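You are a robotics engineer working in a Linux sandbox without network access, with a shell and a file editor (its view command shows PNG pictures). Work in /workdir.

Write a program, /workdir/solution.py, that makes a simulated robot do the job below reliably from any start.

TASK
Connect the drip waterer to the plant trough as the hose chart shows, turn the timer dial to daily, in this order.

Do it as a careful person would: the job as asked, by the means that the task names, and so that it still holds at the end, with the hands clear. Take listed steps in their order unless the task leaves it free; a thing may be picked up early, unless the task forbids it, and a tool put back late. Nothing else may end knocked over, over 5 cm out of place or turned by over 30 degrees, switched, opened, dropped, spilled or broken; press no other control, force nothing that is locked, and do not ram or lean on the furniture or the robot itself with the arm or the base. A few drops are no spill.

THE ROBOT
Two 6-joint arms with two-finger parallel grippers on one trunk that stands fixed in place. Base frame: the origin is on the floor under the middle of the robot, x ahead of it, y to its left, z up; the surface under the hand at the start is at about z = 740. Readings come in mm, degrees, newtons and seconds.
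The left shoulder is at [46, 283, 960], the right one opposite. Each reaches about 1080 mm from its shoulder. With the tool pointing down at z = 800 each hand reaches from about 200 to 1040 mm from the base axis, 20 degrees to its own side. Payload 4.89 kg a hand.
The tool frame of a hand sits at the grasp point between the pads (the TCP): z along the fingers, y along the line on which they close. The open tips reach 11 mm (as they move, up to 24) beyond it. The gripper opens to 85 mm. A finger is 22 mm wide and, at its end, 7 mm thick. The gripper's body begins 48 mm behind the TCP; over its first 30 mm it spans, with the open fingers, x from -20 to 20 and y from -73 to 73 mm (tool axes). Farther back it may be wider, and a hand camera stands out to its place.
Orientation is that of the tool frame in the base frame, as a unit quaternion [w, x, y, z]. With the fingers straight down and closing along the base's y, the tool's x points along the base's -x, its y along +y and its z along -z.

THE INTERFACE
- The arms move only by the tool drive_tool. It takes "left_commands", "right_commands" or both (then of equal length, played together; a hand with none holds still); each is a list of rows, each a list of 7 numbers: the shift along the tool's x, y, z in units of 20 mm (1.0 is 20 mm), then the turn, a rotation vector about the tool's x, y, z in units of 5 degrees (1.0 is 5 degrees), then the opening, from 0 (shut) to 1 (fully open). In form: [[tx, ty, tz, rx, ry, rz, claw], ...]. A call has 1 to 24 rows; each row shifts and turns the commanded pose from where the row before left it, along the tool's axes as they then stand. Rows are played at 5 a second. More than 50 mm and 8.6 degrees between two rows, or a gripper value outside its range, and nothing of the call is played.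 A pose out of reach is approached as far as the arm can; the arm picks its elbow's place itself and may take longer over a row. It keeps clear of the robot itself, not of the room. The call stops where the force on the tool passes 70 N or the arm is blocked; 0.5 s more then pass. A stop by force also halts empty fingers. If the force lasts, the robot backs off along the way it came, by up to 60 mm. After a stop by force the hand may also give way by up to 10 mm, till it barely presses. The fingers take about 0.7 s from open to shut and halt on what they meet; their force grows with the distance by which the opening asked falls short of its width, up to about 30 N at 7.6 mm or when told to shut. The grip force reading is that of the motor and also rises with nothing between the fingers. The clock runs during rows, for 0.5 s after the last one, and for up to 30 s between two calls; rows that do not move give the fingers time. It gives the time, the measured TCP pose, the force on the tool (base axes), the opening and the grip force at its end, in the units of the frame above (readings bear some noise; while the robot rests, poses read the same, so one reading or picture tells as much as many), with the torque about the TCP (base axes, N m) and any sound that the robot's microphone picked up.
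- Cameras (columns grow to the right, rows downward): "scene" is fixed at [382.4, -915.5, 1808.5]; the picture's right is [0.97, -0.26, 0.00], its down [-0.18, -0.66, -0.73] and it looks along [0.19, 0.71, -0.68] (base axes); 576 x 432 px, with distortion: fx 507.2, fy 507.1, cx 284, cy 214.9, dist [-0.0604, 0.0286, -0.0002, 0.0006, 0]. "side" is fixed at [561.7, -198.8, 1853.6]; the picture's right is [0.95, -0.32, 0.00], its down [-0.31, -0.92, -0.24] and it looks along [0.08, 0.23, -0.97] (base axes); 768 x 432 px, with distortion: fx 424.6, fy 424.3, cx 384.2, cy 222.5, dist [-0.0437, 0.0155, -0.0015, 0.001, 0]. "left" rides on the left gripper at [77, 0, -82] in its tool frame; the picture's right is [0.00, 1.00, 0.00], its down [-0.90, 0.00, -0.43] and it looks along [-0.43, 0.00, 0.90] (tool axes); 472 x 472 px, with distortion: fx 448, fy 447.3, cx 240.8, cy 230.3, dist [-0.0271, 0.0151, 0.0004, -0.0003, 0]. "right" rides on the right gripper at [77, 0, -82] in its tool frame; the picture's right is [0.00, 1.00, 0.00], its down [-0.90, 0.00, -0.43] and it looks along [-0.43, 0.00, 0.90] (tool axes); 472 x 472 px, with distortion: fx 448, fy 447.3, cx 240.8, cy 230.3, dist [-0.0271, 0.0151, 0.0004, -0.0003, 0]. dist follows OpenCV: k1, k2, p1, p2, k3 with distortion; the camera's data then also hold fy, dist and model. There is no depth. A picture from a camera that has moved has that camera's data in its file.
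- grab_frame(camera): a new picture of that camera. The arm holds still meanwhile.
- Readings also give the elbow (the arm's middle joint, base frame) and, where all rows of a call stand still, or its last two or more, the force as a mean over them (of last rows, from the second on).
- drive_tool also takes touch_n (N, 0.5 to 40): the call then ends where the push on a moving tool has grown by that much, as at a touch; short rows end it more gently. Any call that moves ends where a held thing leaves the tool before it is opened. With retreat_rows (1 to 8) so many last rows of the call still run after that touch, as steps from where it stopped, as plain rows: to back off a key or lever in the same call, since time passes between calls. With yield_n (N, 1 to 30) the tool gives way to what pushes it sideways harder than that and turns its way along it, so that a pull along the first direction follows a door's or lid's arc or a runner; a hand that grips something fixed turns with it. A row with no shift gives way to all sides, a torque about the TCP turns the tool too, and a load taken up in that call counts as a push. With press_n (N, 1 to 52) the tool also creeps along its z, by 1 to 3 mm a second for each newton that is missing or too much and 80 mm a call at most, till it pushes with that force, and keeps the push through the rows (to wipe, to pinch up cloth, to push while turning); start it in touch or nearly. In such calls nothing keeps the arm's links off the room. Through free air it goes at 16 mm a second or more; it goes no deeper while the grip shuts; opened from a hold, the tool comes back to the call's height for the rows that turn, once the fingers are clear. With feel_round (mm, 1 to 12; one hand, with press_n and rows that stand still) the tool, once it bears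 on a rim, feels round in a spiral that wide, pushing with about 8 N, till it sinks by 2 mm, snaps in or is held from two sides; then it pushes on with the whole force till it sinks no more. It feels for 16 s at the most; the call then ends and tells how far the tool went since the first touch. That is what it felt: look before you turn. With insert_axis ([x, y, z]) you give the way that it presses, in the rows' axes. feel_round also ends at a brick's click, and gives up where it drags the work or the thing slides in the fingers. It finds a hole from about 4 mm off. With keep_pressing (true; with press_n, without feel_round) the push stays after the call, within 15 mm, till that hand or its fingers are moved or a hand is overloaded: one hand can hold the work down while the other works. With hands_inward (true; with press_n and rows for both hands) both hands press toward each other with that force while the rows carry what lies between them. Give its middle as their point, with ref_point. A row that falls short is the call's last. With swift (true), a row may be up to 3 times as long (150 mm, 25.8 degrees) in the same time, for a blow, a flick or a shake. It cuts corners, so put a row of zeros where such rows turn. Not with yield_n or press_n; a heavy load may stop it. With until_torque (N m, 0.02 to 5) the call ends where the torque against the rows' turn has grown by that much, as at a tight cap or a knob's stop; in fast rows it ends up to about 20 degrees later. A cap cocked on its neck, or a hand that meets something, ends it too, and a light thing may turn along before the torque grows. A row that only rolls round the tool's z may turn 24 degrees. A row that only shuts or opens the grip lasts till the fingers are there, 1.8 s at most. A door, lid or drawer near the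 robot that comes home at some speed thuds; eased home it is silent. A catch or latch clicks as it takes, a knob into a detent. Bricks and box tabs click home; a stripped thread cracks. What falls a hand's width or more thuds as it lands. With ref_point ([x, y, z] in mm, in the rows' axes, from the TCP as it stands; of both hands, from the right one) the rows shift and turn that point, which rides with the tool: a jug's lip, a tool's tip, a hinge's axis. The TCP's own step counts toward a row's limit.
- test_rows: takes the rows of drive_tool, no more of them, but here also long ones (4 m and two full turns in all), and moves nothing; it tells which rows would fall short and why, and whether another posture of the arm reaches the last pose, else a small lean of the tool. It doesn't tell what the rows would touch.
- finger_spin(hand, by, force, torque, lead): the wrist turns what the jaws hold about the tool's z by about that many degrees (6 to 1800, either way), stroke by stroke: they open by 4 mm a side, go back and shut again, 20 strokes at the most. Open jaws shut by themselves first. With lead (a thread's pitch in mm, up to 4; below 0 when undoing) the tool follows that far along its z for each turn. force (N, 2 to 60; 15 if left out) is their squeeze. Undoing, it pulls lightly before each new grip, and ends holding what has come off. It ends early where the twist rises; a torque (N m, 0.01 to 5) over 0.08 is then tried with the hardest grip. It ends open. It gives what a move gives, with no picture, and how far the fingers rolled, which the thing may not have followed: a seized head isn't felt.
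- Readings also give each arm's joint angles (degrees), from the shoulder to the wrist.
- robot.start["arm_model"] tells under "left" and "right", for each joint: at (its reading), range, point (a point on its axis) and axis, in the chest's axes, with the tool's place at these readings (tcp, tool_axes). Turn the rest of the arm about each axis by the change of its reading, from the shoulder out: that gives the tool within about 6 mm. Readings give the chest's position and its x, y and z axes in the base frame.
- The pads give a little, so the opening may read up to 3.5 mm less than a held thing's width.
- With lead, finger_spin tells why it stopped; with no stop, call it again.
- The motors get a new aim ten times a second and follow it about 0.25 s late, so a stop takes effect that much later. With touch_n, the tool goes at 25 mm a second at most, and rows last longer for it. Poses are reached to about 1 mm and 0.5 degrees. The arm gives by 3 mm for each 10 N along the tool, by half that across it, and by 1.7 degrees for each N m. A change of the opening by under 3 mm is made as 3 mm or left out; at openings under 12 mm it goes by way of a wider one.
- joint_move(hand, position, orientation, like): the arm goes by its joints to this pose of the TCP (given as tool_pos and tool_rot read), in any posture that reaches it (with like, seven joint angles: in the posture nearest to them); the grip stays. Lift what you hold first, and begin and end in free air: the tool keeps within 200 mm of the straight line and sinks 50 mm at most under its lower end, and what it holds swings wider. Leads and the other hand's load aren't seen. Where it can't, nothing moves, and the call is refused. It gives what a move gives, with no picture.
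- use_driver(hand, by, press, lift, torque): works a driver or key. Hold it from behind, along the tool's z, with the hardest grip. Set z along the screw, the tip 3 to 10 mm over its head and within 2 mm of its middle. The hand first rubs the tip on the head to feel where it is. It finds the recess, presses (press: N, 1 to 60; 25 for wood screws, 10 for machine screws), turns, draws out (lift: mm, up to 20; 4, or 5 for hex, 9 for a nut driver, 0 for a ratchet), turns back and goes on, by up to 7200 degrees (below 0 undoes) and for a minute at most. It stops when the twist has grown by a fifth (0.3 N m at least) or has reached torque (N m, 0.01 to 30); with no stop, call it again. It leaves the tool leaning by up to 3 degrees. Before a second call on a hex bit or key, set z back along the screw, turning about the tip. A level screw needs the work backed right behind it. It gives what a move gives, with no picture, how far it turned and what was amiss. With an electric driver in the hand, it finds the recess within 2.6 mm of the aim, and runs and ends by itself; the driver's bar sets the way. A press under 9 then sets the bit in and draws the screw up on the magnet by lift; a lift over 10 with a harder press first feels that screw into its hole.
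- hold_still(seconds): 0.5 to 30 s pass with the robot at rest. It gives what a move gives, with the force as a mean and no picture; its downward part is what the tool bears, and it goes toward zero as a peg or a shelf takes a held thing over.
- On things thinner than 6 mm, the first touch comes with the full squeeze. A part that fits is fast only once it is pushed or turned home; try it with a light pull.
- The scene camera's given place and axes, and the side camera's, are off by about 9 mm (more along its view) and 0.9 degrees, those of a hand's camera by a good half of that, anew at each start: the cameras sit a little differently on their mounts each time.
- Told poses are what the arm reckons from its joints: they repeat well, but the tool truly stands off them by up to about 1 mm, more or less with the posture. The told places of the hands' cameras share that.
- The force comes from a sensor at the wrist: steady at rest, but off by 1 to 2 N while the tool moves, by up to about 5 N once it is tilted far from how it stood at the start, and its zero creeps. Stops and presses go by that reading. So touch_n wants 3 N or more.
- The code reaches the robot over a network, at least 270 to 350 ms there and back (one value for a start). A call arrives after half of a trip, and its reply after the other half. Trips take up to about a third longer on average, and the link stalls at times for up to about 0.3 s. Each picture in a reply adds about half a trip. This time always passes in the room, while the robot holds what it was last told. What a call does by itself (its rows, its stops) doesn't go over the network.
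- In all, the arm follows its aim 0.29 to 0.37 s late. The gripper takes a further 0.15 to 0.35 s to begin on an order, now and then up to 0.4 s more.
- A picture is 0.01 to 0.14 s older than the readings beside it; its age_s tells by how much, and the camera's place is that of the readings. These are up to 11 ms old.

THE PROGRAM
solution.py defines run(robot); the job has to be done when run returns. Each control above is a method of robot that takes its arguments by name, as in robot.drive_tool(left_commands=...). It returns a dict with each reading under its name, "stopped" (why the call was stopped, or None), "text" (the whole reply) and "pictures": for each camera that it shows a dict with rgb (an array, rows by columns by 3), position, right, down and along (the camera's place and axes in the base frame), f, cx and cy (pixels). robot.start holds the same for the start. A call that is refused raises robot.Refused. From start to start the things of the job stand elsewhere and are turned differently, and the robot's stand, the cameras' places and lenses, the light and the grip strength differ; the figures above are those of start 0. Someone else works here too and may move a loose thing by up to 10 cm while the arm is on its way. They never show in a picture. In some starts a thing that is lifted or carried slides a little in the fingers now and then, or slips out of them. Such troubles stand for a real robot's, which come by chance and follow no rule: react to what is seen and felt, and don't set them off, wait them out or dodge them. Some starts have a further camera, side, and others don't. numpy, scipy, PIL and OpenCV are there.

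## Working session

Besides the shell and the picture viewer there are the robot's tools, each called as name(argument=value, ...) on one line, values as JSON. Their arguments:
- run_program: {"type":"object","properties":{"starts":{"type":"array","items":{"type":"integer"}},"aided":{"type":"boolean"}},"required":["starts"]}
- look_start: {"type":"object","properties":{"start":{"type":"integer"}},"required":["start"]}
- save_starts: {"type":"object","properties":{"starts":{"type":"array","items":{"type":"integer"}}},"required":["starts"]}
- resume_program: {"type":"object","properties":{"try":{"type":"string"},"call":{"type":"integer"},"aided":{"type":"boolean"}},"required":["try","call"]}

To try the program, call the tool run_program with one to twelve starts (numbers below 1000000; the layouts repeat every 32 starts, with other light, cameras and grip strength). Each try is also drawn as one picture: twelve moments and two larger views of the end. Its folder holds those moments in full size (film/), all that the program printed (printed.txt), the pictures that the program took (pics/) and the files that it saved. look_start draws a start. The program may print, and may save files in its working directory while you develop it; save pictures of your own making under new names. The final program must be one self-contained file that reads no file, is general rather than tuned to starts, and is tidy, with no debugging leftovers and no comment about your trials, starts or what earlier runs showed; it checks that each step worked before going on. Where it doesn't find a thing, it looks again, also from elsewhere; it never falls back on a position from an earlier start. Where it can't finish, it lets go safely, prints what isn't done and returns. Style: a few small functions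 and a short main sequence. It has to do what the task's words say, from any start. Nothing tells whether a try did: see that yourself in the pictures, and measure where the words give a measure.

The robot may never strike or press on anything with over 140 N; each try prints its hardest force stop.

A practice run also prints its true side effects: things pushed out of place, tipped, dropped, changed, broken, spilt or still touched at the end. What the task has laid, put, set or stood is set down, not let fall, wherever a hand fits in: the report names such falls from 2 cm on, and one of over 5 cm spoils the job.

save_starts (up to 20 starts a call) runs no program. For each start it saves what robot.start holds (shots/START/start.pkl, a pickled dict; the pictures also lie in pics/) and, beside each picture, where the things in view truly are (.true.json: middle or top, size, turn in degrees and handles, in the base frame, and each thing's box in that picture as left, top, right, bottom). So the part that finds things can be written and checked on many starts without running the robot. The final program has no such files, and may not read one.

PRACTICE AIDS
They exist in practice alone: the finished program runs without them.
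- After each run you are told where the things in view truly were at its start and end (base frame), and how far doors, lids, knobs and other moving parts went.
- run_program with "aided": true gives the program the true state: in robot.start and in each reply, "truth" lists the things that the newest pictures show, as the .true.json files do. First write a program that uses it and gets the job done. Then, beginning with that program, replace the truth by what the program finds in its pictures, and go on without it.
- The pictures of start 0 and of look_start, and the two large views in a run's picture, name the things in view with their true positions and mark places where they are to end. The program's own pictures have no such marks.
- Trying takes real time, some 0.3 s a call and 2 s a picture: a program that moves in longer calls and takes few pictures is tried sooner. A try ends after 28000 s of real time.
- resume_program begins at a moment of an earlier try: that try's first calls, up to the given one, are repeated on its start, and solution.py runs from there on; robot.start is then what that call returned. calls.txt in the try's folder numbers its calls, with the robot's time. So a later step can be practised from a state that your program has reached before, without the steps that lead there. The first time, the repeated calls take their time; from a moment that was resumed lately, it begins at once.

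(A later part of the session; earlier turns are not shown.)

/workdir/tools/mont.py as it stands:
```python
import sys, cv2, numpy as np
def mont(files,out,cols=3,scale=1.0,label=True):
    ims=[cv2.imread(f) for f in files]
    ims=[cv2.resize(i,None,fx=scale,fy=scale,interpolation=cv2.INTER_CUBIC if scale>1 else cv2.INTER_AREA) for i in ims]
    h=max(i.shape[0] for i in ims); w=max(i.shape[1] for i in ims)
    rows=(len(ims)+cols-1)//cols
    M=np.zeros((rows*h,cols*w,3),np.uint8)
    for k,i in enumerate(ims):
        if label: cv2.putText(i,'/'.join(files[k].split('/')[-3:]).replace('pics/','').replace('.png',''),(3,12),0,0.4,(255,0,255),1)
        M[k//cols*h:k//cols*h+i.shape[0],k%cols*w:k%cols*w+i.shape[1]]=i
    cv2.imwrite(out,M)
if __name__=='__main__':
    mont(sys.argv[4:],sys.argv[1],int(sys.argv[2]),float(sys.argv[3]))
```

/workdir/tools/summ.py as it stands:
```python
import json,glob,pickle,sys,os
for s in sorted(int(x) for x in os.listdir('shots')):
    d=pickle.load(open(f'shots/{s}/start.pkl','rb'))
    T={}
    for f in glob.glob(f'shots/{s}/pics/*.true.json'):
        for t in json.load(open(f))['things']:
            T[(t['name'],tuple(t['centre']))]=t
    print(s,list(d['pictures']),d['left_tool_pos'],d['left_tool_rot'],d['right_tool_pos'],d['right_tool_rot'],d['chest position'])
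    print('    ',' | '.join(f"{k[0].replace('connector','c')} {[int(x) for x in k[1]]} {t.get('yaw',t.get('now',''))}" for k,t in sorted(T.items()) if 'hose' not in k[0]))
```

View /workdir/view/a.png

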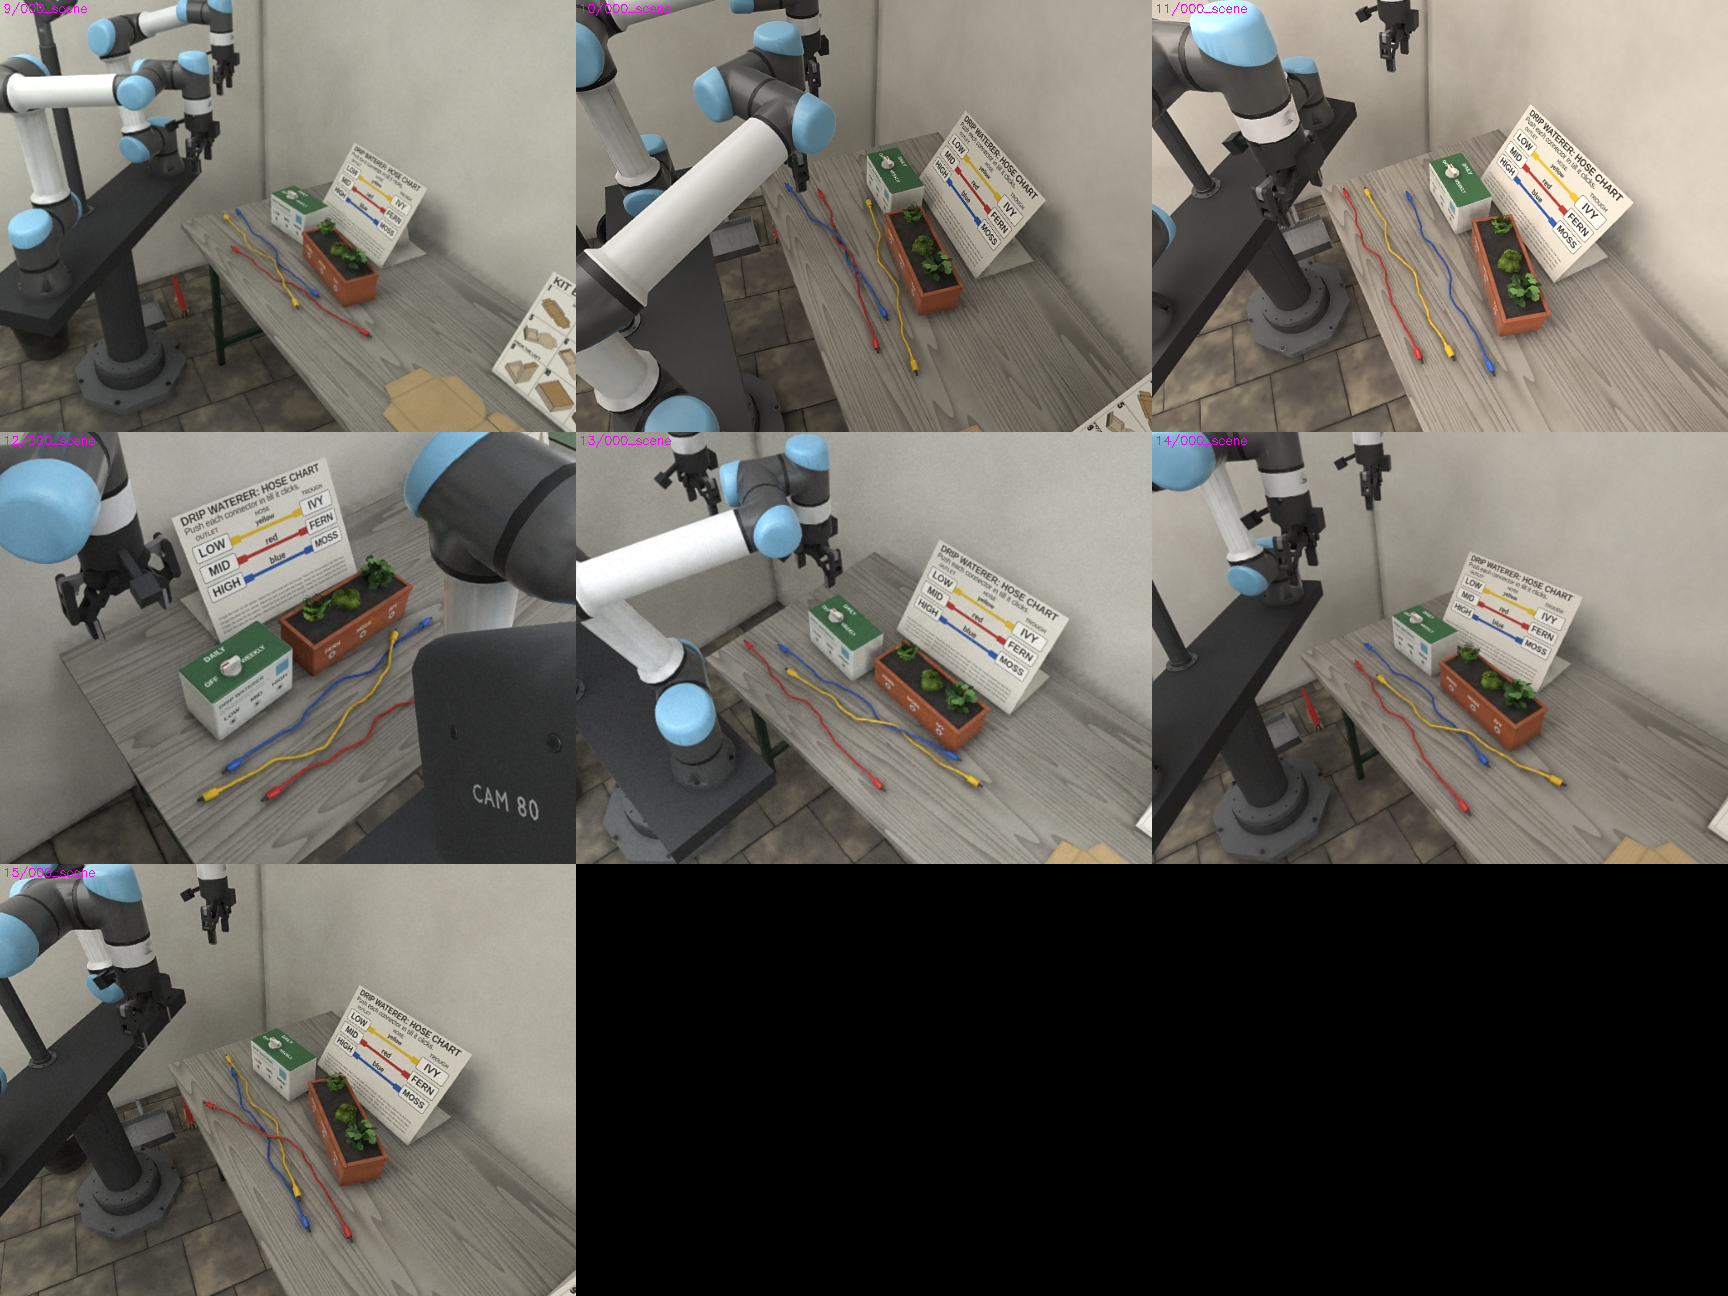

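View /workdir/view/b.png

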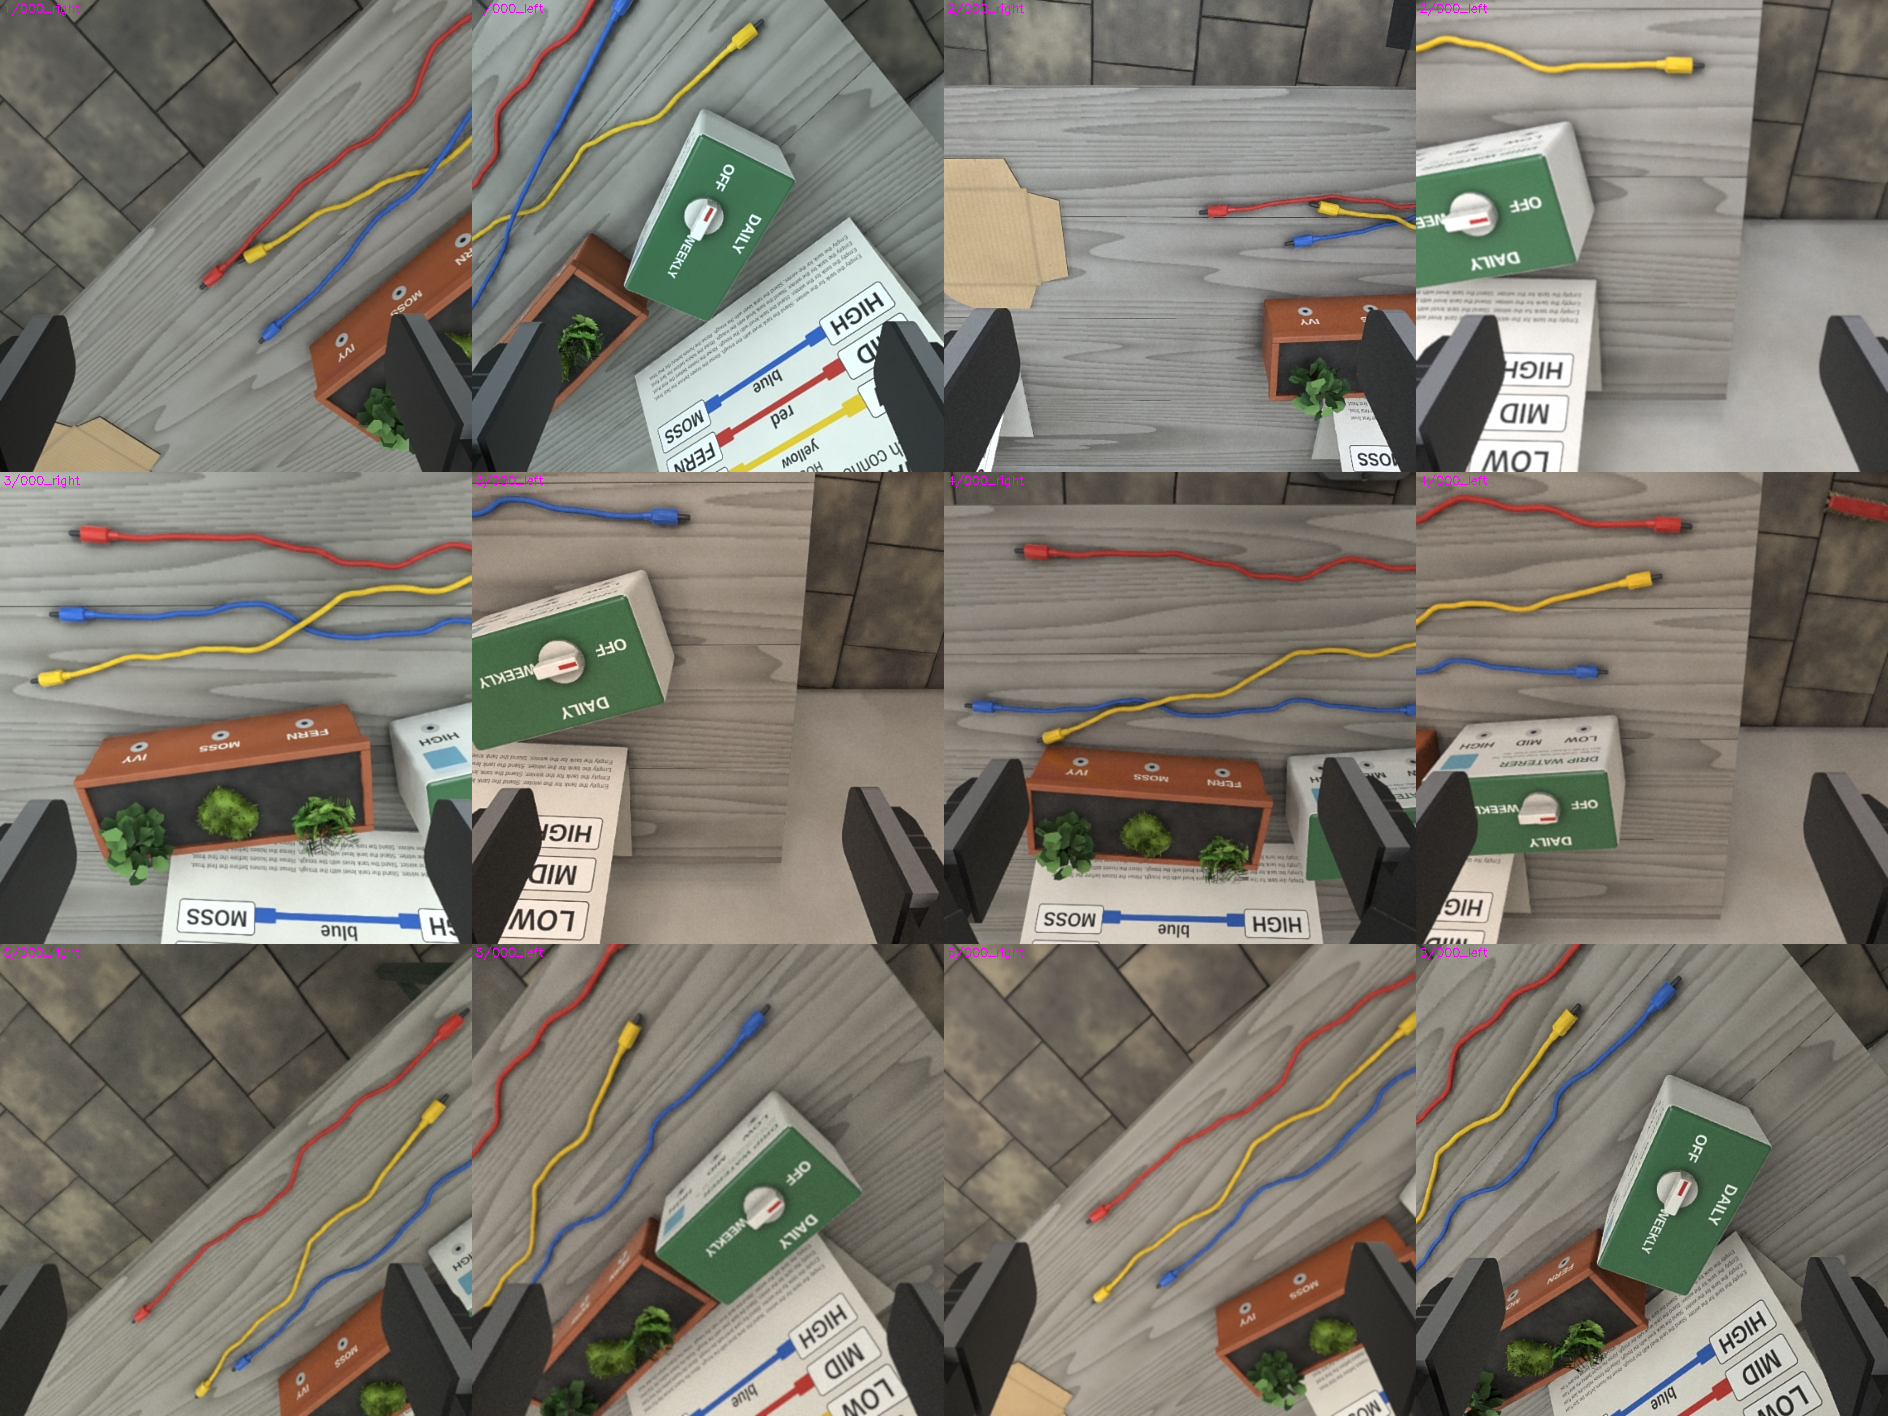

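save_starts(starts=[16,17,18,19,20,21,22,23,24,25,26,27,28,29,30,31])

```text
shots/16: start.pkl, pics/000_scene.true.json, pics/000_right.true.json, pics/000_left.true.json, pics/000_side.true.json
shots/17: start.pkl, pics/000_scene.true.json, pics/000_right.true.json, pics/000_left.true.json, pics/000_side.true.json
shots/18: start.pkl, pics/000_scene.true.json, pics/000_right.true.json, pics/000_left.true.json, pics/000_side.true.json
shots/19: start.pkl, pics/000_scene.true.json, pics/000_right.true.json, pics/000_left.true.json, pics/000_side.true.json
shots/20: start.pkl, pics/000_scene.true.json, pics/000_right.true.json, pics/000_left.true.json, pics/000_side.true.json
shots/21: start.pkl, pics/000_scene.true.json, pics/000_right.true.json, pics/000_left.true.json, pics/000_side.true.json
shots/22: start.pkl, pics/000_scene.true.json, pics/000_right.true.json, pics/000_left.true.json, pics/000_side.true.json
shots/23: start.pkl, pics/000_scene.true.json, pics/000_right.true.json, pics/000_left.true.json, pics/000_side.true.json
shots/24: start.pkl, pics/000_scene.true.json, pics/000_right.true.json, pics/000_left.true.json, pics/000_side.true.json
shots/25: start.pkl, pics/000_scene.true.json, pics/000_right.true.json, pics/000_left.true.json, pics/000_side.true.json
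shots/26: start.pkl, pics/000_scene.true.json, pics/000_right.true.json, pics/000_left.true.json, pics/000_side.true.json
shots/27: start.pkl, pics/000_scene.true.json, pics/000_right.true.json, pics/000_left.true.json, pics/000_side.true.json
shots/28: start.pkl, pics/000_scene.true.json, pics/000_right.true.json, pics/000_left.true.json, pics/000_side.true.json
shots/29: start.pkl, pics/000_scene.true.json, pics/000_right.true.json, pics/000_left.true.json, pics/000_side.true.json
shots/30: start.pkl, pics/000_scene.true.json, pics/000_right.true.json, pics/000_left.true.json, pics/000_side.true.json
shots/31: start.pkl, pics/000_scene.true.json, pics/000_right.true.json, pics/000_left.true.json, pics/000_side.true.json
```

```bash
cd /workdir; python3 tools/summ.py | tail -32; python3 tools/mont.py view/a.png 3 1 shots/{16,17,18,19,20,21,22,23,24}/pics/000_scene.png;  python3 tools/mont.py view/b.png 3 1 shots/{25,26,27,28,29,30,31}/pics/000_scene.png
```

```text
16 ['scene', 'right', 'left', 'side'] [555.1, 224.9, 1156.7] [0.0, 0.001, 1.0, -0.001] [521.4, -206.6, 1207.6] [0.001, 0.001, 1.0, 0.0] [0.0, -0.1, 960.2]
     blue c [548, 254, 747] -2.0 | blue c [590, -321, 747] -5.0 | drip waterer [735, 145, 805] -71.0 | red c [385, -262, 747] -8.0 | red c [392, 315, 747] -5.0 | timer dial [715, 163, 879] 0.0 | yellow c [437, 321, 747] 1.0 | yellow c [507, -251, 747] 0.0
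17 ['scene', 'right', 'left', 'side'] [491.1, 269.6, 1215.4] [0.0, 0.001, 1.0, 0.0] [544.2, -135.8, 1143.6] [0.0, 0.0, 1.0, 0.001] [0.1, -0.0, 960.1]
     blue c [509, 238, 747] 34.0 | blue c [884, -201, 747] 31.0 | red c [345, 169, 747] 41.0 | red c [757, -234, 747] 39.0 | timer dial [664, 243, 879] 0.0 | yellow c [595, 204, 747] 39.0 | yellow c [1007, -200, 747] 39.0
18 ['scene', 'right', 'left', 'side'] [473.3, 300.2, 1209.9] [0.0, 0.0, 1.0, 0.0] [458.9, -119.3, 1208.6] [0.0, 0.0, 1.0, 0.0] [0.1, -0.0, 960.0]
     blue c [410, 300, 747] 41.0 | blue c [835, -90, 747] 37.0 | drip waterer [646, 280, 805] -44.0 | red c [417, 207, 747] 32.0 | red c [799, -225, 747] 32.0 | timer dial [620, 287, 879] 0.0 | yellow c [382, 105, 748] 138.0 | yellow c [852, -231, 747] 154.0
19 ['scene', 'right', 'left', 'side'] [592.4, 325.0, 1150.6] [0.0, 0.0, 1.0, 0.0] [533.5, -171.5, 1142.2] [0.0, 0.0, 1.0, 0.0] [-0.0, 0.1, 960.1]
     blue c [565, -228, 747] -13.0 | blue c [604, 348, 747] -10.0 | drip waterer [678, 177, 805] -91.0 | plant trough [657, -97, 815] -91.0 | red c [382, -355, 747] -178.0 | red c [492, 212, 748] -14.0 | timer dial [665, 201, 879] 0.0 | yellow c [426, -191, 748] 92.0 | yellow c [438, 385, 747] -16.0
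20 ['scene', 'right', 'left', 'side'] [454.5, 327.6, 1241.1] [-0.001, 0.0, 1.0, 0.0] [383.7, -55.9, 1198.1] [-0.001, 0.0, 1.0, 0.001] [-0.1, 0.1, 960.0]
     blue c [484, 304, 747] 40.0 | blue c [900, -95, 747] 37.0 | red c [334, 219, 747] 36.0 | red c [709, -219, 747] 34.0 | timer dial [603, 317, 879] 0.0 | yellow c [373, 284, 747] 36.0 | yellow c [759, -146, 747] 35.0
21 ['scene', 'right', 'left', 'side'] [523.9, 199.1, 1185.7] [0.0, 0.0, 1.0, 0.0] [452.9, -140.4, 1225.0] [0.0, 0.0, 1.0, 0.0] [0.1, -0.1, 960.2]
     blue c [540, 165, 747] 33.0 | blue c [902, -284, 747] 29.0 | drip waterer [650, 227, 805] -25.0 | red c [326, 162, 747] 39.0 | red c [724, -256, 747] 37.0 | timer dial [623, 226, 879] 0.0 | yellow c [414, 191, 747] 39.0 | yellow c [823, -216, 747] 38.0
22 ['scene', 'right', 'left', 'side'] [492.6, 268.0, 1192.9] [-0.001, 0.0, 1.0, 0.0] [529.4, -183.8, 1140.5] [0.0, 0.0, 1.0, 0.0] [0.2, 0.0, 960.0]
     blue c [348, 147, 747] 51.0 | blue c [825, -175, 747] 40.0 | drip waterer [628, 208, 805] -22.0 | red c [500, 97, 748] 166.0 | red c [905, -303, 747] 33.0 | timer dial [601, 205, 879] 0.0 | yellow c [425, 278, 747] 29.0 | yellow c [713, -214, 748] 106.0
23 ['scene', 'right', 'left', 'side'] [492.2, 268.1, 1198.1] [-0.001, 0.0, 1.0, -0.002] [376.5, -93.1, 1225.9] [0.0, 0.0, 1.0, 0.0] [0.2, -0.1, 959.9]
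     blue c [486, 179, 747] 45.0 | blue c [923, -197, 747] 34.0 | drip waterer [704, 251, 805] -41.0 | red c [356, 128, 747] 48.0 | red c [815, -221, 747] 45.0 | timer dial [678, 257, 879] 0.0 | yellow c [420, 241, 747] 47.0 | yellow c [914, -58, 747] 49.0
24 ['scene', 'right', 'left', 'side'] [518.7, 214.4, 1142.3] [-0.001, -0.001, 1.0, 0.0] [554.5, -245.1, 1157.5] [0.0, 0.0, 1.0, 0.0] [-0.1, 0.0, 960.1]
     blue c [516, 145, 748] 163.0 | blue c [977, -201, 747] 39.0 | drip waterer [643, 213, 805] -46.0 | red c [407, 60, 747] 41.0 | red c [817, -346, 747] 38.0 | timer dial [617, 222, 879] 0.0 | yellow c [475, 251, 747] 25.0 | yellow c [808, -221, 747] 28.0
25 ['scene', 'right', 'left', 'side'] [387.1, -25.8, 1205.4] [0.0, 0.0, 1.0, 0.0] [315.1, -463.3, 1168.0] [-0.001, -0.002, 1.0, 0.0] [0.1, 0.2, 960.0]
     blue c [481, -161, 747] -12.0 | blue c [489, -737, 747] -9.0 | red c [342, -646, 747] -16.0 | red c [431, -76, 747] -13.0 | timer dial [603, -207, 879] 0.0 | yellow c [389, -587, 747] -16.0 | yellow c [472, -16, 747] -19.0
26 ['scene', 'right', 'left', 'side'] [387.2, -22.6, 1238.5] [0.0, -0.001, 1.0, 0.0] [374.8, -481.7, 1134.9] [0.001, -0.001, 1.0, 0.0] [0.2, 0.2, 960.1]
     blue c [468, -674, 747] -10.0 | blue c [474, -97, 747] -7.0 | drip waterer [550, -290, 805] -89.0 | plant trough [589, -567, 815] -98.0 | red c [307, -703, 747] -11.0 | red c [348, -128, 747] -9.0 | timer dial [536, -266, 879] 0.0 | yellow c [381, -825, 747] -12.0 | yellow c [432, -251, 747] -11.0
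27 ['scene', 'right', 'left', 'side'] [452.4, 140.9, 1217.0] [0.0, 0.001, 1.0, 0.0] [509.4, -233.8, 1202.9] [0.0, 0.0, 1.0, 0.0] [0.1, 0.1, 959.9]
     blue c [454, 124, 747] 37.0 | blue c [878, -268, 747] 35.0 | red c [367, 79, 748] -130.0 | red c [832, -262, 748] 111.0 | timer dial [603, 210, 879] 0.0 | yellow c [468, 67, 747] -139.0 | yellow c [882, -330, 747] 18.0
28 ['scene', 'right', 'left', 'side'] [503.3, 246.6, 1173.5] [0.0, 0.0, 1.0, 0.0] [510.1, -233.1, 1226.2] [0.0, 0.0, 1.0, 0.0] [-0.1, -0.0, 959.8]
     blue c [419, 148, 747] 29.0 | blue c [860, -222, 748] 105.0 | drip waterer [642, 193, 805] -28.0 | red c [367, 14, 747] 44.0 | red c [800, -367, 747] 41.0 | timer dial [615, 193, 879] 0.0 | yellow c [547, 101, 747] 38.0 | yellow c [901, -351, 747] 30.0
29 ['scene', 'right', 'left', 'side'] [474.1, -12.3, 1152.0] [0.001, -0.001, 1.0, 0.0] [370.9, -484.1, 1165.5] [0.002, -0.001, 1.0, -0.001] [0.0, -0.0, 960.2]
     blue c [427, -682, 747] -11.0 | blue c [447, -105, 747] -8.0 | drip waterer [581, -147, 805] -59.0 | plant trough [530, -448, 815] -94.0 | red c [276, -59, 747] -2.0 | red c [324, -631, 747] -10.0 | timer dial [558, -133, 879] 0.0 | yellow c [248, -665, 747] -126.0 | yellow c [358, -102, 747] -17.0
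30 ['scene', 'right', 'left', 'side'] [497.8, 257.7, 1174.7] [0.0, -0.001, 1.0, 0.0] [460.5, -113.3, 1171.5] [0.0, 0.0, 1.0, 0.0] [0.1, 0.0, 959.9]
     blue c [509, 239, 747] 34.0 | blue c [884, -200, 747] 31.0 | drip waterer [675, 240, 805] -34.0 | red c [464, 82, 747] 42.0 | red c [896, -302, 747] 40.0 | timer dial [648, 243, 879] 0.0 | yellow c [330, 197, 747] 36.0 | yellow c [735, -215, 747] 35.0
31 ['scene', 'right', 'left', 'side'] [556.0, 321.3, 1137.6] [0.0, 0.0, 1.0, 0.0] [385.6, -44.0, 1204.4] [0.0, 0.001, 1.0, 0.0] [-0.0, -0.0, 960.0]
     blue c [402, 239, 747] -123.0 | blue c [870, -94, 747] -116.0 | drip waterer [585, 277, 805] -39.0 | red c [385, 122, 747] 50.0 | red c [853, -215, 747] 47.0 | timer dial [558, 282, 879] 0.0 | yellow c [335, 327, 747] 50.0 | yellow c [823, 37, 748] 177.0
```

View /workdir/view/a.png

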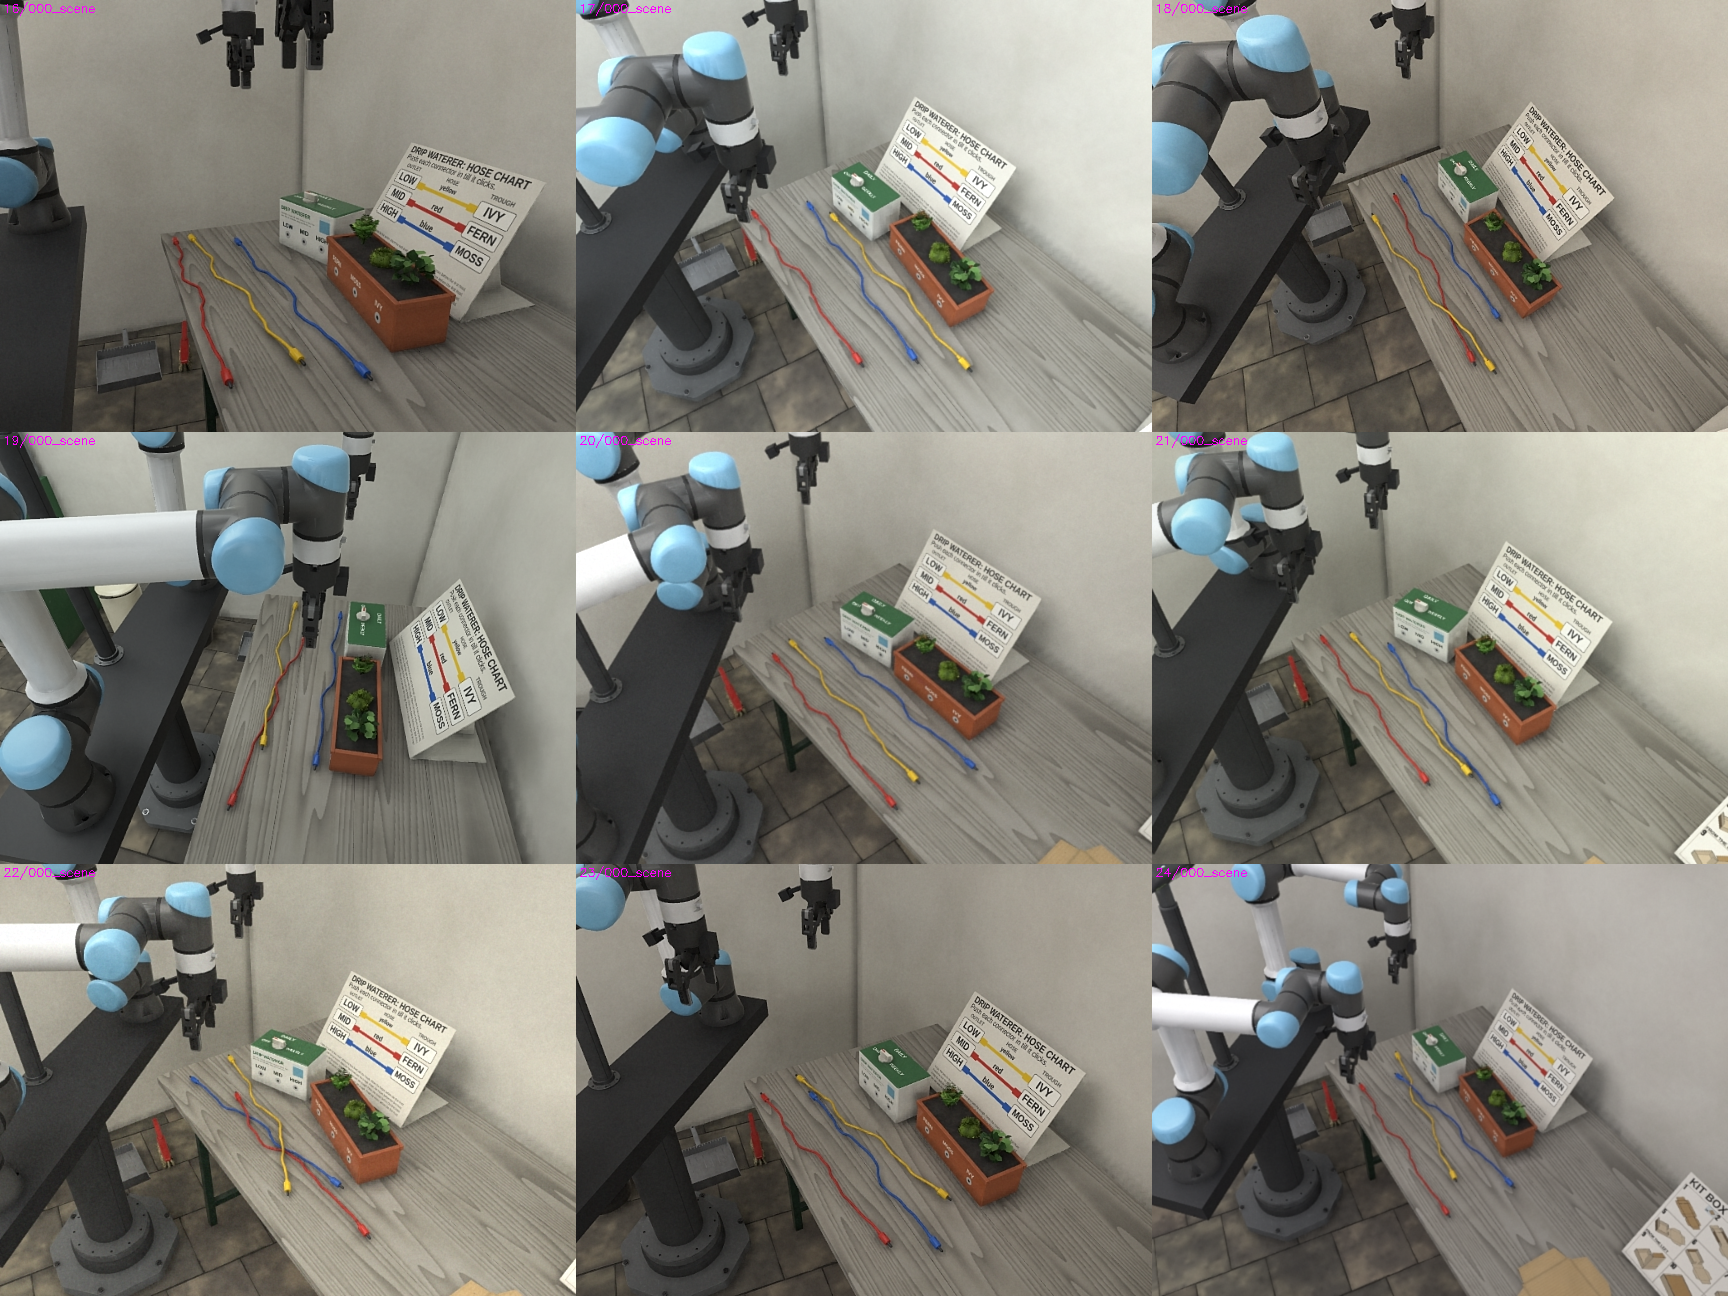

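View /workdir/view/b.png

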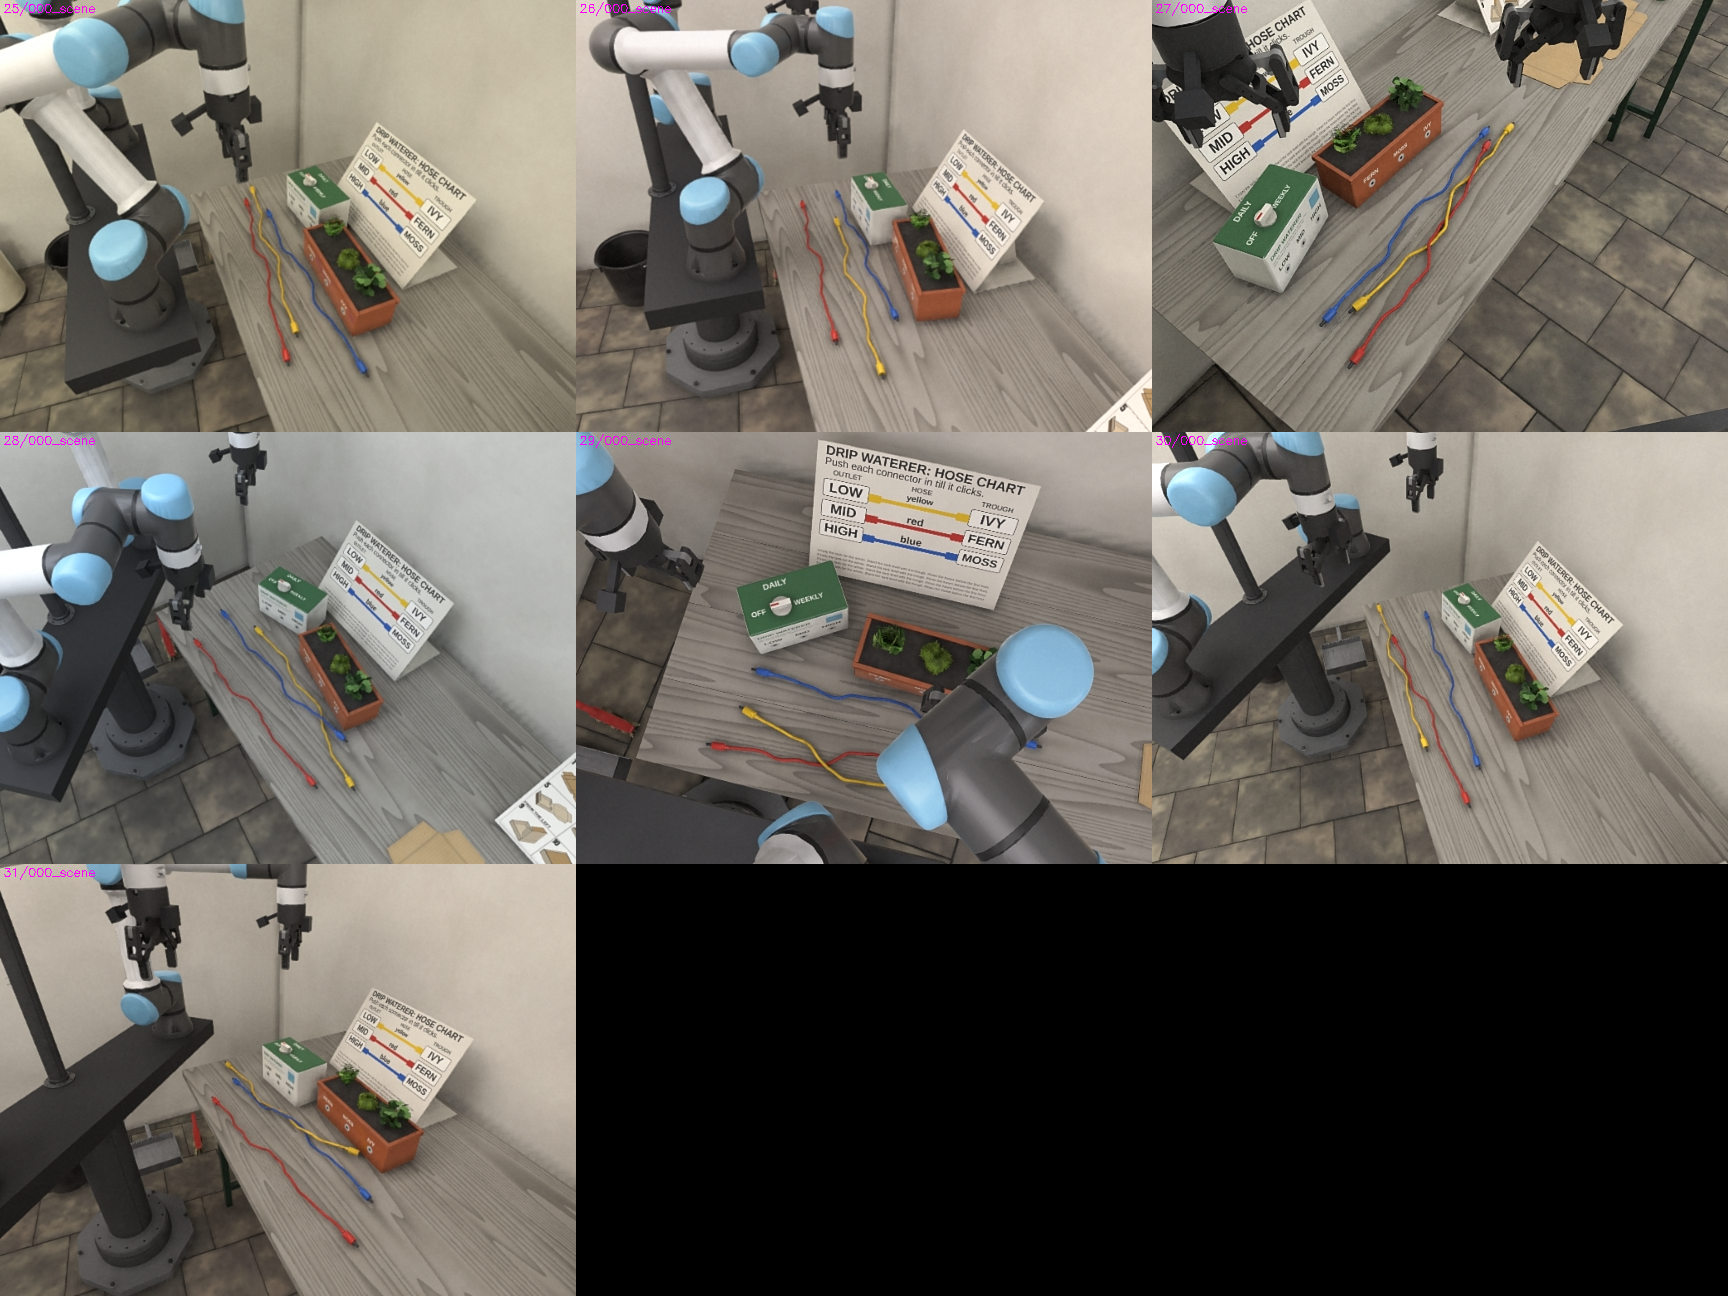

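```bash
cd /workdir; python3 - <<'E'
import json,glob
for s in (3,19,29):
    T={}
    for f in glob.glob(f'shots/{s}/pics/*.true.json'):
        for t in json.load(open(f))['things']:
            T[(t['name'],tuple(t['centre']))]=t
    for k,t in T.items():
        if k[0] in('drip waterer','plant trough','timer dial'): print(s,t)
names=set()
for f in glob.glob(f'shots/*/pics/*.true.json'):
    for t in json.load(open(f))['things']: names.add(t['name'])
print(names)
E
cat > tools/base.py <<'E'
import numpy as np, cv2, pickle, time
from scipy.spatial.transform import Rotation as Rot
UP=np.array([0,0,1.])
def unit(v): return np.asarray(v,float)/np.linalg.norm(v)
def pose_of(r,h):
    w,x,y,z=r[h+'_tool_rot']
    return np.array(r[h+'_tool_pos'],float),Rot.from_quat([x,y,z,w]).as_matrix()
def tool_R(heading,tilt,flip=False):
    u=np.array([np.cos(heading),np.sin(heading),0]); t=np.radians(tilt)
    z=np.sin(t)*u-np.cos(t)*UP; x=-np.cos(t)*u-np.sin(t)*UP
    if flip: x=-x
    return np.column_stack([x,np.cross(z,x),z])
def rows_to(p0,R0,p1,R1,claw,step=40,turn=7.5):
    rv=Rot.from_matrix(R0.T@R1).as_rotvec()
    n=int(max(1,np.ceil(np.linalg.norm(p1-p0)/step),np.ceil(np.degrees(np.linalg.norm(rv))/turn)))
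    rows=[];R=R0
    for i in range(n):
        rows.append([*(R.T@(p1-p0)/n/20),*(np.degrees(rv)/n/5),claw]); R=R@Rot.from_rotvec(rv/n).as_matrix()
    return [[float(v) for v in r] for r in rows]
class Bot:
    def __init__(s,robot):
        s.robot=robot; s.r=robot.start; s.claw={h:min(1.,s.r[h+'_grip_width']/85) for h in('left','right')}; s.n=0
    def pose(s,h): return pose_of(s.r,h)
    def drive(s,h,rows,**k):
        for i in range(0,len(rows),24):
            s.r=s.robot.drive_tool(**{h+'_commands':rows[i:i+24]},**k)
            if s.r['stopped']: break
        s.show(h)
        return s.r
    def show(s,h):
        r=s.r
        print(f"t={r['clock']} {h} pos={r[h+'_tool_pos']} F={r[h+'_wrist_force']} T={r[h+'_ft_torque']} w={r[h+'_grip_width']} q={r[h+'_joint angles']} stop={r['stopped']}", [l for l in r['text'].split('\n') if not l.startswith(('left_','right_','clock','chest'))], list(r.get('pictures',{})))
    def move(s,h,p,R=None,claw=None,step=40,turn=7.5,**k):
        p0,R0=s.pose(h)
        if claw is not None: s.claw[h]=claw
        return s.drive(h,rows_to(p0,R0,np.array(p,float),R0 if R is None else R,s.claw[h],step,turn),**k)
    def grip(s,h,claw):
        s.claw[h]=claw
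        return s.drive(h,[[0,0,0,0,0,0,claw]]*2)
    def pic(s,c,name=None):
        r=s.robot.grab_frame(camera=c); p=r['pictures'][c]
        if name:
            pickle.dump({k:v for k,v in r.items()},open(name+'.pkl','wb')); cv2.imwrite(name+'.png',p['rgb'][...,::-1])
        return p
E
cat tools/base.py > solution.py; cat >> solution.py <<'E'
def run(robot):
    b=Bot(robot)
    T={t['name']:t for t in robot.start['truth']}
    print(robot.start['truth'])
    w=T['drip waterer']; tr=T['plant trough']
    for h,t,half in(('left',w,50),('right',tr,58)):
        hd=np.radians(t['yaw']+90); u=np.array([np.cos(hd),np.sin(hd),0]); v=np.cross(UP,u)
        c=np.array(t['centre']); c[2]=740; f=c-u*half
        b.move(h,f-u*110+UP*220,tool_R(hd,20)); b.pic(h,h+'0')
        b.move(h,f-u*110+UP*110,tool_R(hd,30)); b.pic(h,h+'1')
        b.move(h,f-u*60+UP*70,tool_R(hd,30)); b.pic(h,h+'2')
        b.pic('scene',h+'s'); b.pic('side',h+'t')
        b.move(h,f-u*60+UP*70+v*45,tool_R(hd,30)); b.pic(h,h+'3')
        b.move(h,f-u*60+UP*70-v*45,tool_R(hd,30)); b.pic(h,h+'4')
        b.move(h,f-u*110+UP*220,tool_R(hd,0))
        if h=='left':
            b.move(h,np.array(T['timer dial']['centre'])+UP*70,tool_R(hd,0)); b.pic(h,h+'5')
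            b.move(h,np.array(T['timer dial']['centre'])+UP*70+u*30,tool_R(hd,-20)); b.pic(h,h+'6')
            b.move(h,[450,420,1100],tool_R(0,0))
    c=np.array([565,-228,747.])
    b.move('right',c+UP*200,tool_R(-np.pi/2,0))
    b.move('right',c+UP*50,tool_R(-np.pi/2,0)); b.pic('right','c0')
    b.move('right',c+UP*50,tool_R(-np.pi/2,-25)); b.pic('right','c1')
    b.move('right',c+UP*50,tool_R(0,0)); b.pic('right','c2')
    print(b.r['text'])
    p,R=b.pose('right')
    r=robot.test_rows(right_commands=[[0,0,-10,0,0,0,1],[-30,0,0,0,0,0,1],[0,0,0,0,0,40,1]]); print(r)
E
```

```text
3 {'name': 'timer dial', 'centre': [533.0, -140.0, 879.0], 'handles': [[533.0, -140.0, 883.0]], 'moves': 'turns', 'axis': [0.0, 0.0, -1.0], 'pivot': [533.0, -140.0, 870.0], 'now': 0.0, 'shut_open': [0.0, 180.0], 'box': [61, 167, 113, 211]}
3 {'name': 'drip waterer', 'centre': [552.0, -160.0, 805.0], 'size': [200.0, 110.0, 130.0], 'yaw': -74.0, 'tilt': 0, 'foot_top_z': [740.0, 870.0], 'box': [-4, 98, 203, 279]}
3 {'name': 'plant trough', 'centre': [580.0, -460.0, 815.0], 'size': [306.0, 116.0, 151.0], 'yaw': -81.0, 'tilt': 0, 'foot_top_z': [740.0, 891.0]}
19 {'name': 'timer dial', 'centre': [665.0, 201.0, 879.0], 'handles': [[665.0, 201.0, 883.0]], 'moves': 'turns', 'axis': [0.0, 0.0, -1.0], 'pivot': [665.0, 201.0, 870.0], 'now': 0.0, 'shut_open': [0.0, 180.0], 'box': [69, 185, 122, 229]}
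19 {'name': 'plant trough', 'centre': [657.0, -97.0, 815.0], 'size': [306.0, 116.0, 151.0], 'yaw': -91.0, 'tilt': 0, 'foot_top_z': [740.0, 891.0]}
19 {'name': 'drip waterer', 'centre': [678.0, 177.0, 805.0], 'size': [200.0, 110.0, 130.0], 'yaw': -91.0, 'tilt': 0, 'foot_top_z': [740.0, 870.0], 'box': [-4, 124, 198, 271]}
29 {'name': 'timer dial', 'centre': [558.0, -133.0, 879.0], 'handles': [[558.0, -133.0, 883.0]], 'moves': 'turns', 'axis': [0.0, 0.0, -1.0], 'pivot': [558.0, -133.0, 870.0], 'now': 0.0, 'shut_open': [0.0, 180.0], 'box': [82, 203, 130, 248]}
29 {'name': 'drip waterer', 'centre': [581.0, -147.0, 805.0], 'size': [200.0, 110.0, 130.0], 'yaw': -59.0, 'tilt': 0, 'foot_top_z': [740.0, 870.0], 'box': [-3, 115, 223, 324]}
29 {'name': 'plant trough', 'centre': [530.0, -448.0, 815.0], 'size': [306.0, 116.0, 151.0], 'yaw': -94.0, 'tilt': 0, 'foot_top_z': [740.0, 891.0], 'box': [-4, 181, 1, 210]}
{'yellow hose', 'blue hose', 'blue connector', 'yellow connector', 'drip waterer', 'plant trough', 'red hose', 'red connector', 'timer dial'}
```

run_program(starts=[19], aided=true)

```text
start 19: the program ran to its end; ended at 45 s after 39 calls; force stops 3, the hardest at 88 N; side effects: drip trough is still touched; picture: runs/003_start19/film.png
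truly, at the start (base frame, mm): yellow hose middle [424.0, 97.0, 744.0]; yellow connector middle [438.0, 385.0, 747.0], turned -16.0 degrees; yellow connector middle [426.0, -191.0, 748.0], turned 92.0 degrees; red hose middle [430.0, -70.0, 745.0]; red connector middle [492.0, 212.0, 748.0], turned -14.0 degrees; red connector middle [382.0, -355.0, 747.0], turned -178.0 degrees; blue hose middle [584.0, 60.0, 744.0]; blue connector middle [604.0, 348.0, 747.0], turned -10.0 degrees; blue connector middle [565.0, -228.0, 747.0], turned -13.0 degrees; timer dial middle [665.0, 201.0, 879.0], turned to 0.0 degrees (shut 0.0, open 180.0); plant trough middle [657.0, -97.0, 815.0], turned -91.0 degrees; drip waterer middle [678.0, 177.0, 805.0], turned -91.0 degrees
truly, at the end (base frame, mm): yellow hose middle [424.0, 97.0, 744.0]; yellow connector middle [438.0, 385.0, 747.0], turned -16.0 degrees; yellow connector middle [426.0, -191.0, 748.0], turned 92.0 degrees; red hose middle [430.0, -70.0, 745.0]; red connector middle [492.0, 212.0, 748.0], turned -14.0 degrees; red connector middle [382.0, -355.0, 747.0], turned -178.0 degrees; blue hose middle [584.0, 60.0, 744.0]; blue connector middle [604.0, 348.0, 747.0], turned -11.0 degrees; blue connector middle [565.0, -228.0, 747.0], turned -14.0 degrees; timer dial middle [665.0, 201.0, 879.0], turned to 0.0 degrees (shut 0.0, open 180.0); plant trough middle [656.0, -86.0, 815.0], turned -91.0 degrees; kit box lid flap middle [522.0, -590.0, 741.0], turned to 0.0 degrees (shut 90.0, open 0.0); hose chart middle [879.0, 29.0, 873.0], turned -86.0 degrees; drip waterer middle [678.0, 177.0, 805.0], turned -91.0 degrees
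truly, parts that move: timer dial turns from 0 (shut) to 180 (open) degrees: 0 at the start, 0 to 0 on the way, 0 at the end; kit box lid flap turns from 90 (shut) to 0 (open) degrees: 0 at the start, 0 to 0 on the way, 0 at the end
nt 3 at its end (1 is at the shoulder); short by 26.0 mm and 0.0 degrees; no clear posture reaches the last pose from here; it does with the tool turned by [6.0, -28.0, -9.0] degrees about the base axes)', 'truth': [{'name': 'yellow hose', 'centre': [424.0, 97.0, 744.0], 'corners': [[436.0, 362.0, 747.0], [425.0, -169.0, 750.0], [425.0, -169.0, 750.0], [436.0, 362.0, 747.0]], 'top_z': 750.0}, {'name': 'yellow connector', 'centre': [438.0, 385.0, 747.0], 'size': [15.0, 15.0, 49.0], 'yaw': -16.0, 'tilt': 90, 'foot_top_z': [740.0, 755.0]}, {'name': 'yellow connector', 'centre': [426.0, -191.0, 748.0], 'size': [15.0, 15.0, 49.0], 'yaw': 92.0, 'tilt': 86, 'foot_top_z': [739.0, 757.0]}, {'name': 'red hose', 'centre': [430.0, -70.0, 745.0], 'corners': [[386.0, -333.0, 747.0], [386.0, -333.0, 747.0], [486.0, 190.0, 748.0], [486.0, 190.0, 748.0]], 'top_z': 749.0}, {'name': 'red connector', 'centre': [492.0, 212.0, 748.0], 'size': [15.0, 15.0, 49.0], 'yaw': -14.0, 'tilt': 90, 'foot_top_z': [740.0, 755.0]}, {'name': 'red connector', 'centre': [382.0, -355.0, 747.0], 'size': [15.0, 15.0, 49.0], 'yaw': -178.0, 'tilt': 90, 'foot_top_z': [740.0, 755.0]}, {'name': 'blue hose', 'centre': [584.0, 60.0, 744.0], 'corners': [[567.0, -205.0, 747.0], [567.0, -205.0, 747.0], [602.0, 326.0, 747.0], [602.0, 326.0, 747.0]], 'top_z': 747.0}, {'name': 'blue connector', 'centre': [604.0, 348.0, 747.0], 'size': [15.0, 15.0, 49.0], 'yaw': -11.0, 'tilt': 90, 'foot_top_z': [740.0, 755.0]}, {'name': 'blue connector', 'centre': [565.0, -228.0, 747.0], 'size': [15.0, 15.0, 49.0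], 'yaw': -14.0, 'tilt': 90, 'foot_top_z': [740.0, 755.0]}, {'name': 'timer dial', 'centre': [665.0, 201.0, 879.0], 'handles': [[665.0, 201.0, 883.0]], 'moves': 'turns', 'axis': [0.0, 0.0, -1.0], 'pivot': [665.0, 201.0, 870.0], 'now': 0.0, 'shut_open': [0.0, 180.0]}, {'name': 'plant trough', 'centre': [656.0, -86.0, 815.0], 'size': [306.0, 116.0, 151.0], 'yaw': -91.0, 'tilt': 0, 'foot_top_z': [740.0, 891.0]}, {'name': 'kit box lid flap', 'centre': [522.0, -590.0, 741.0], 'handles': [[522.0, -576.0, 741.0]], 'moves': 'turns', 'axis': [1.0, 0.0, 0.0], 'pivot': [522.0, -611.0, 741.0], 'now': 0.0, 'shut_open': [90.0, 0.0]}, {'name': 'hose chart', 'centre': [879.0, 29.0, 873.0], 'size': [420.0, 193.0, 265.0], 'yaw': -86.0, 'tilt': 0, 'foot_top_z': [740.0, 1005.0]}, {'name': 'drip waterer', 'centre': [678.0, 177.0, 805.0], 'size': [200.0, 110.0, 130.0], 'yaw': -91.0, 'tilt': 0, 'foot_top_z': [740.0, 870.0]}], 'pictures': {}}
```

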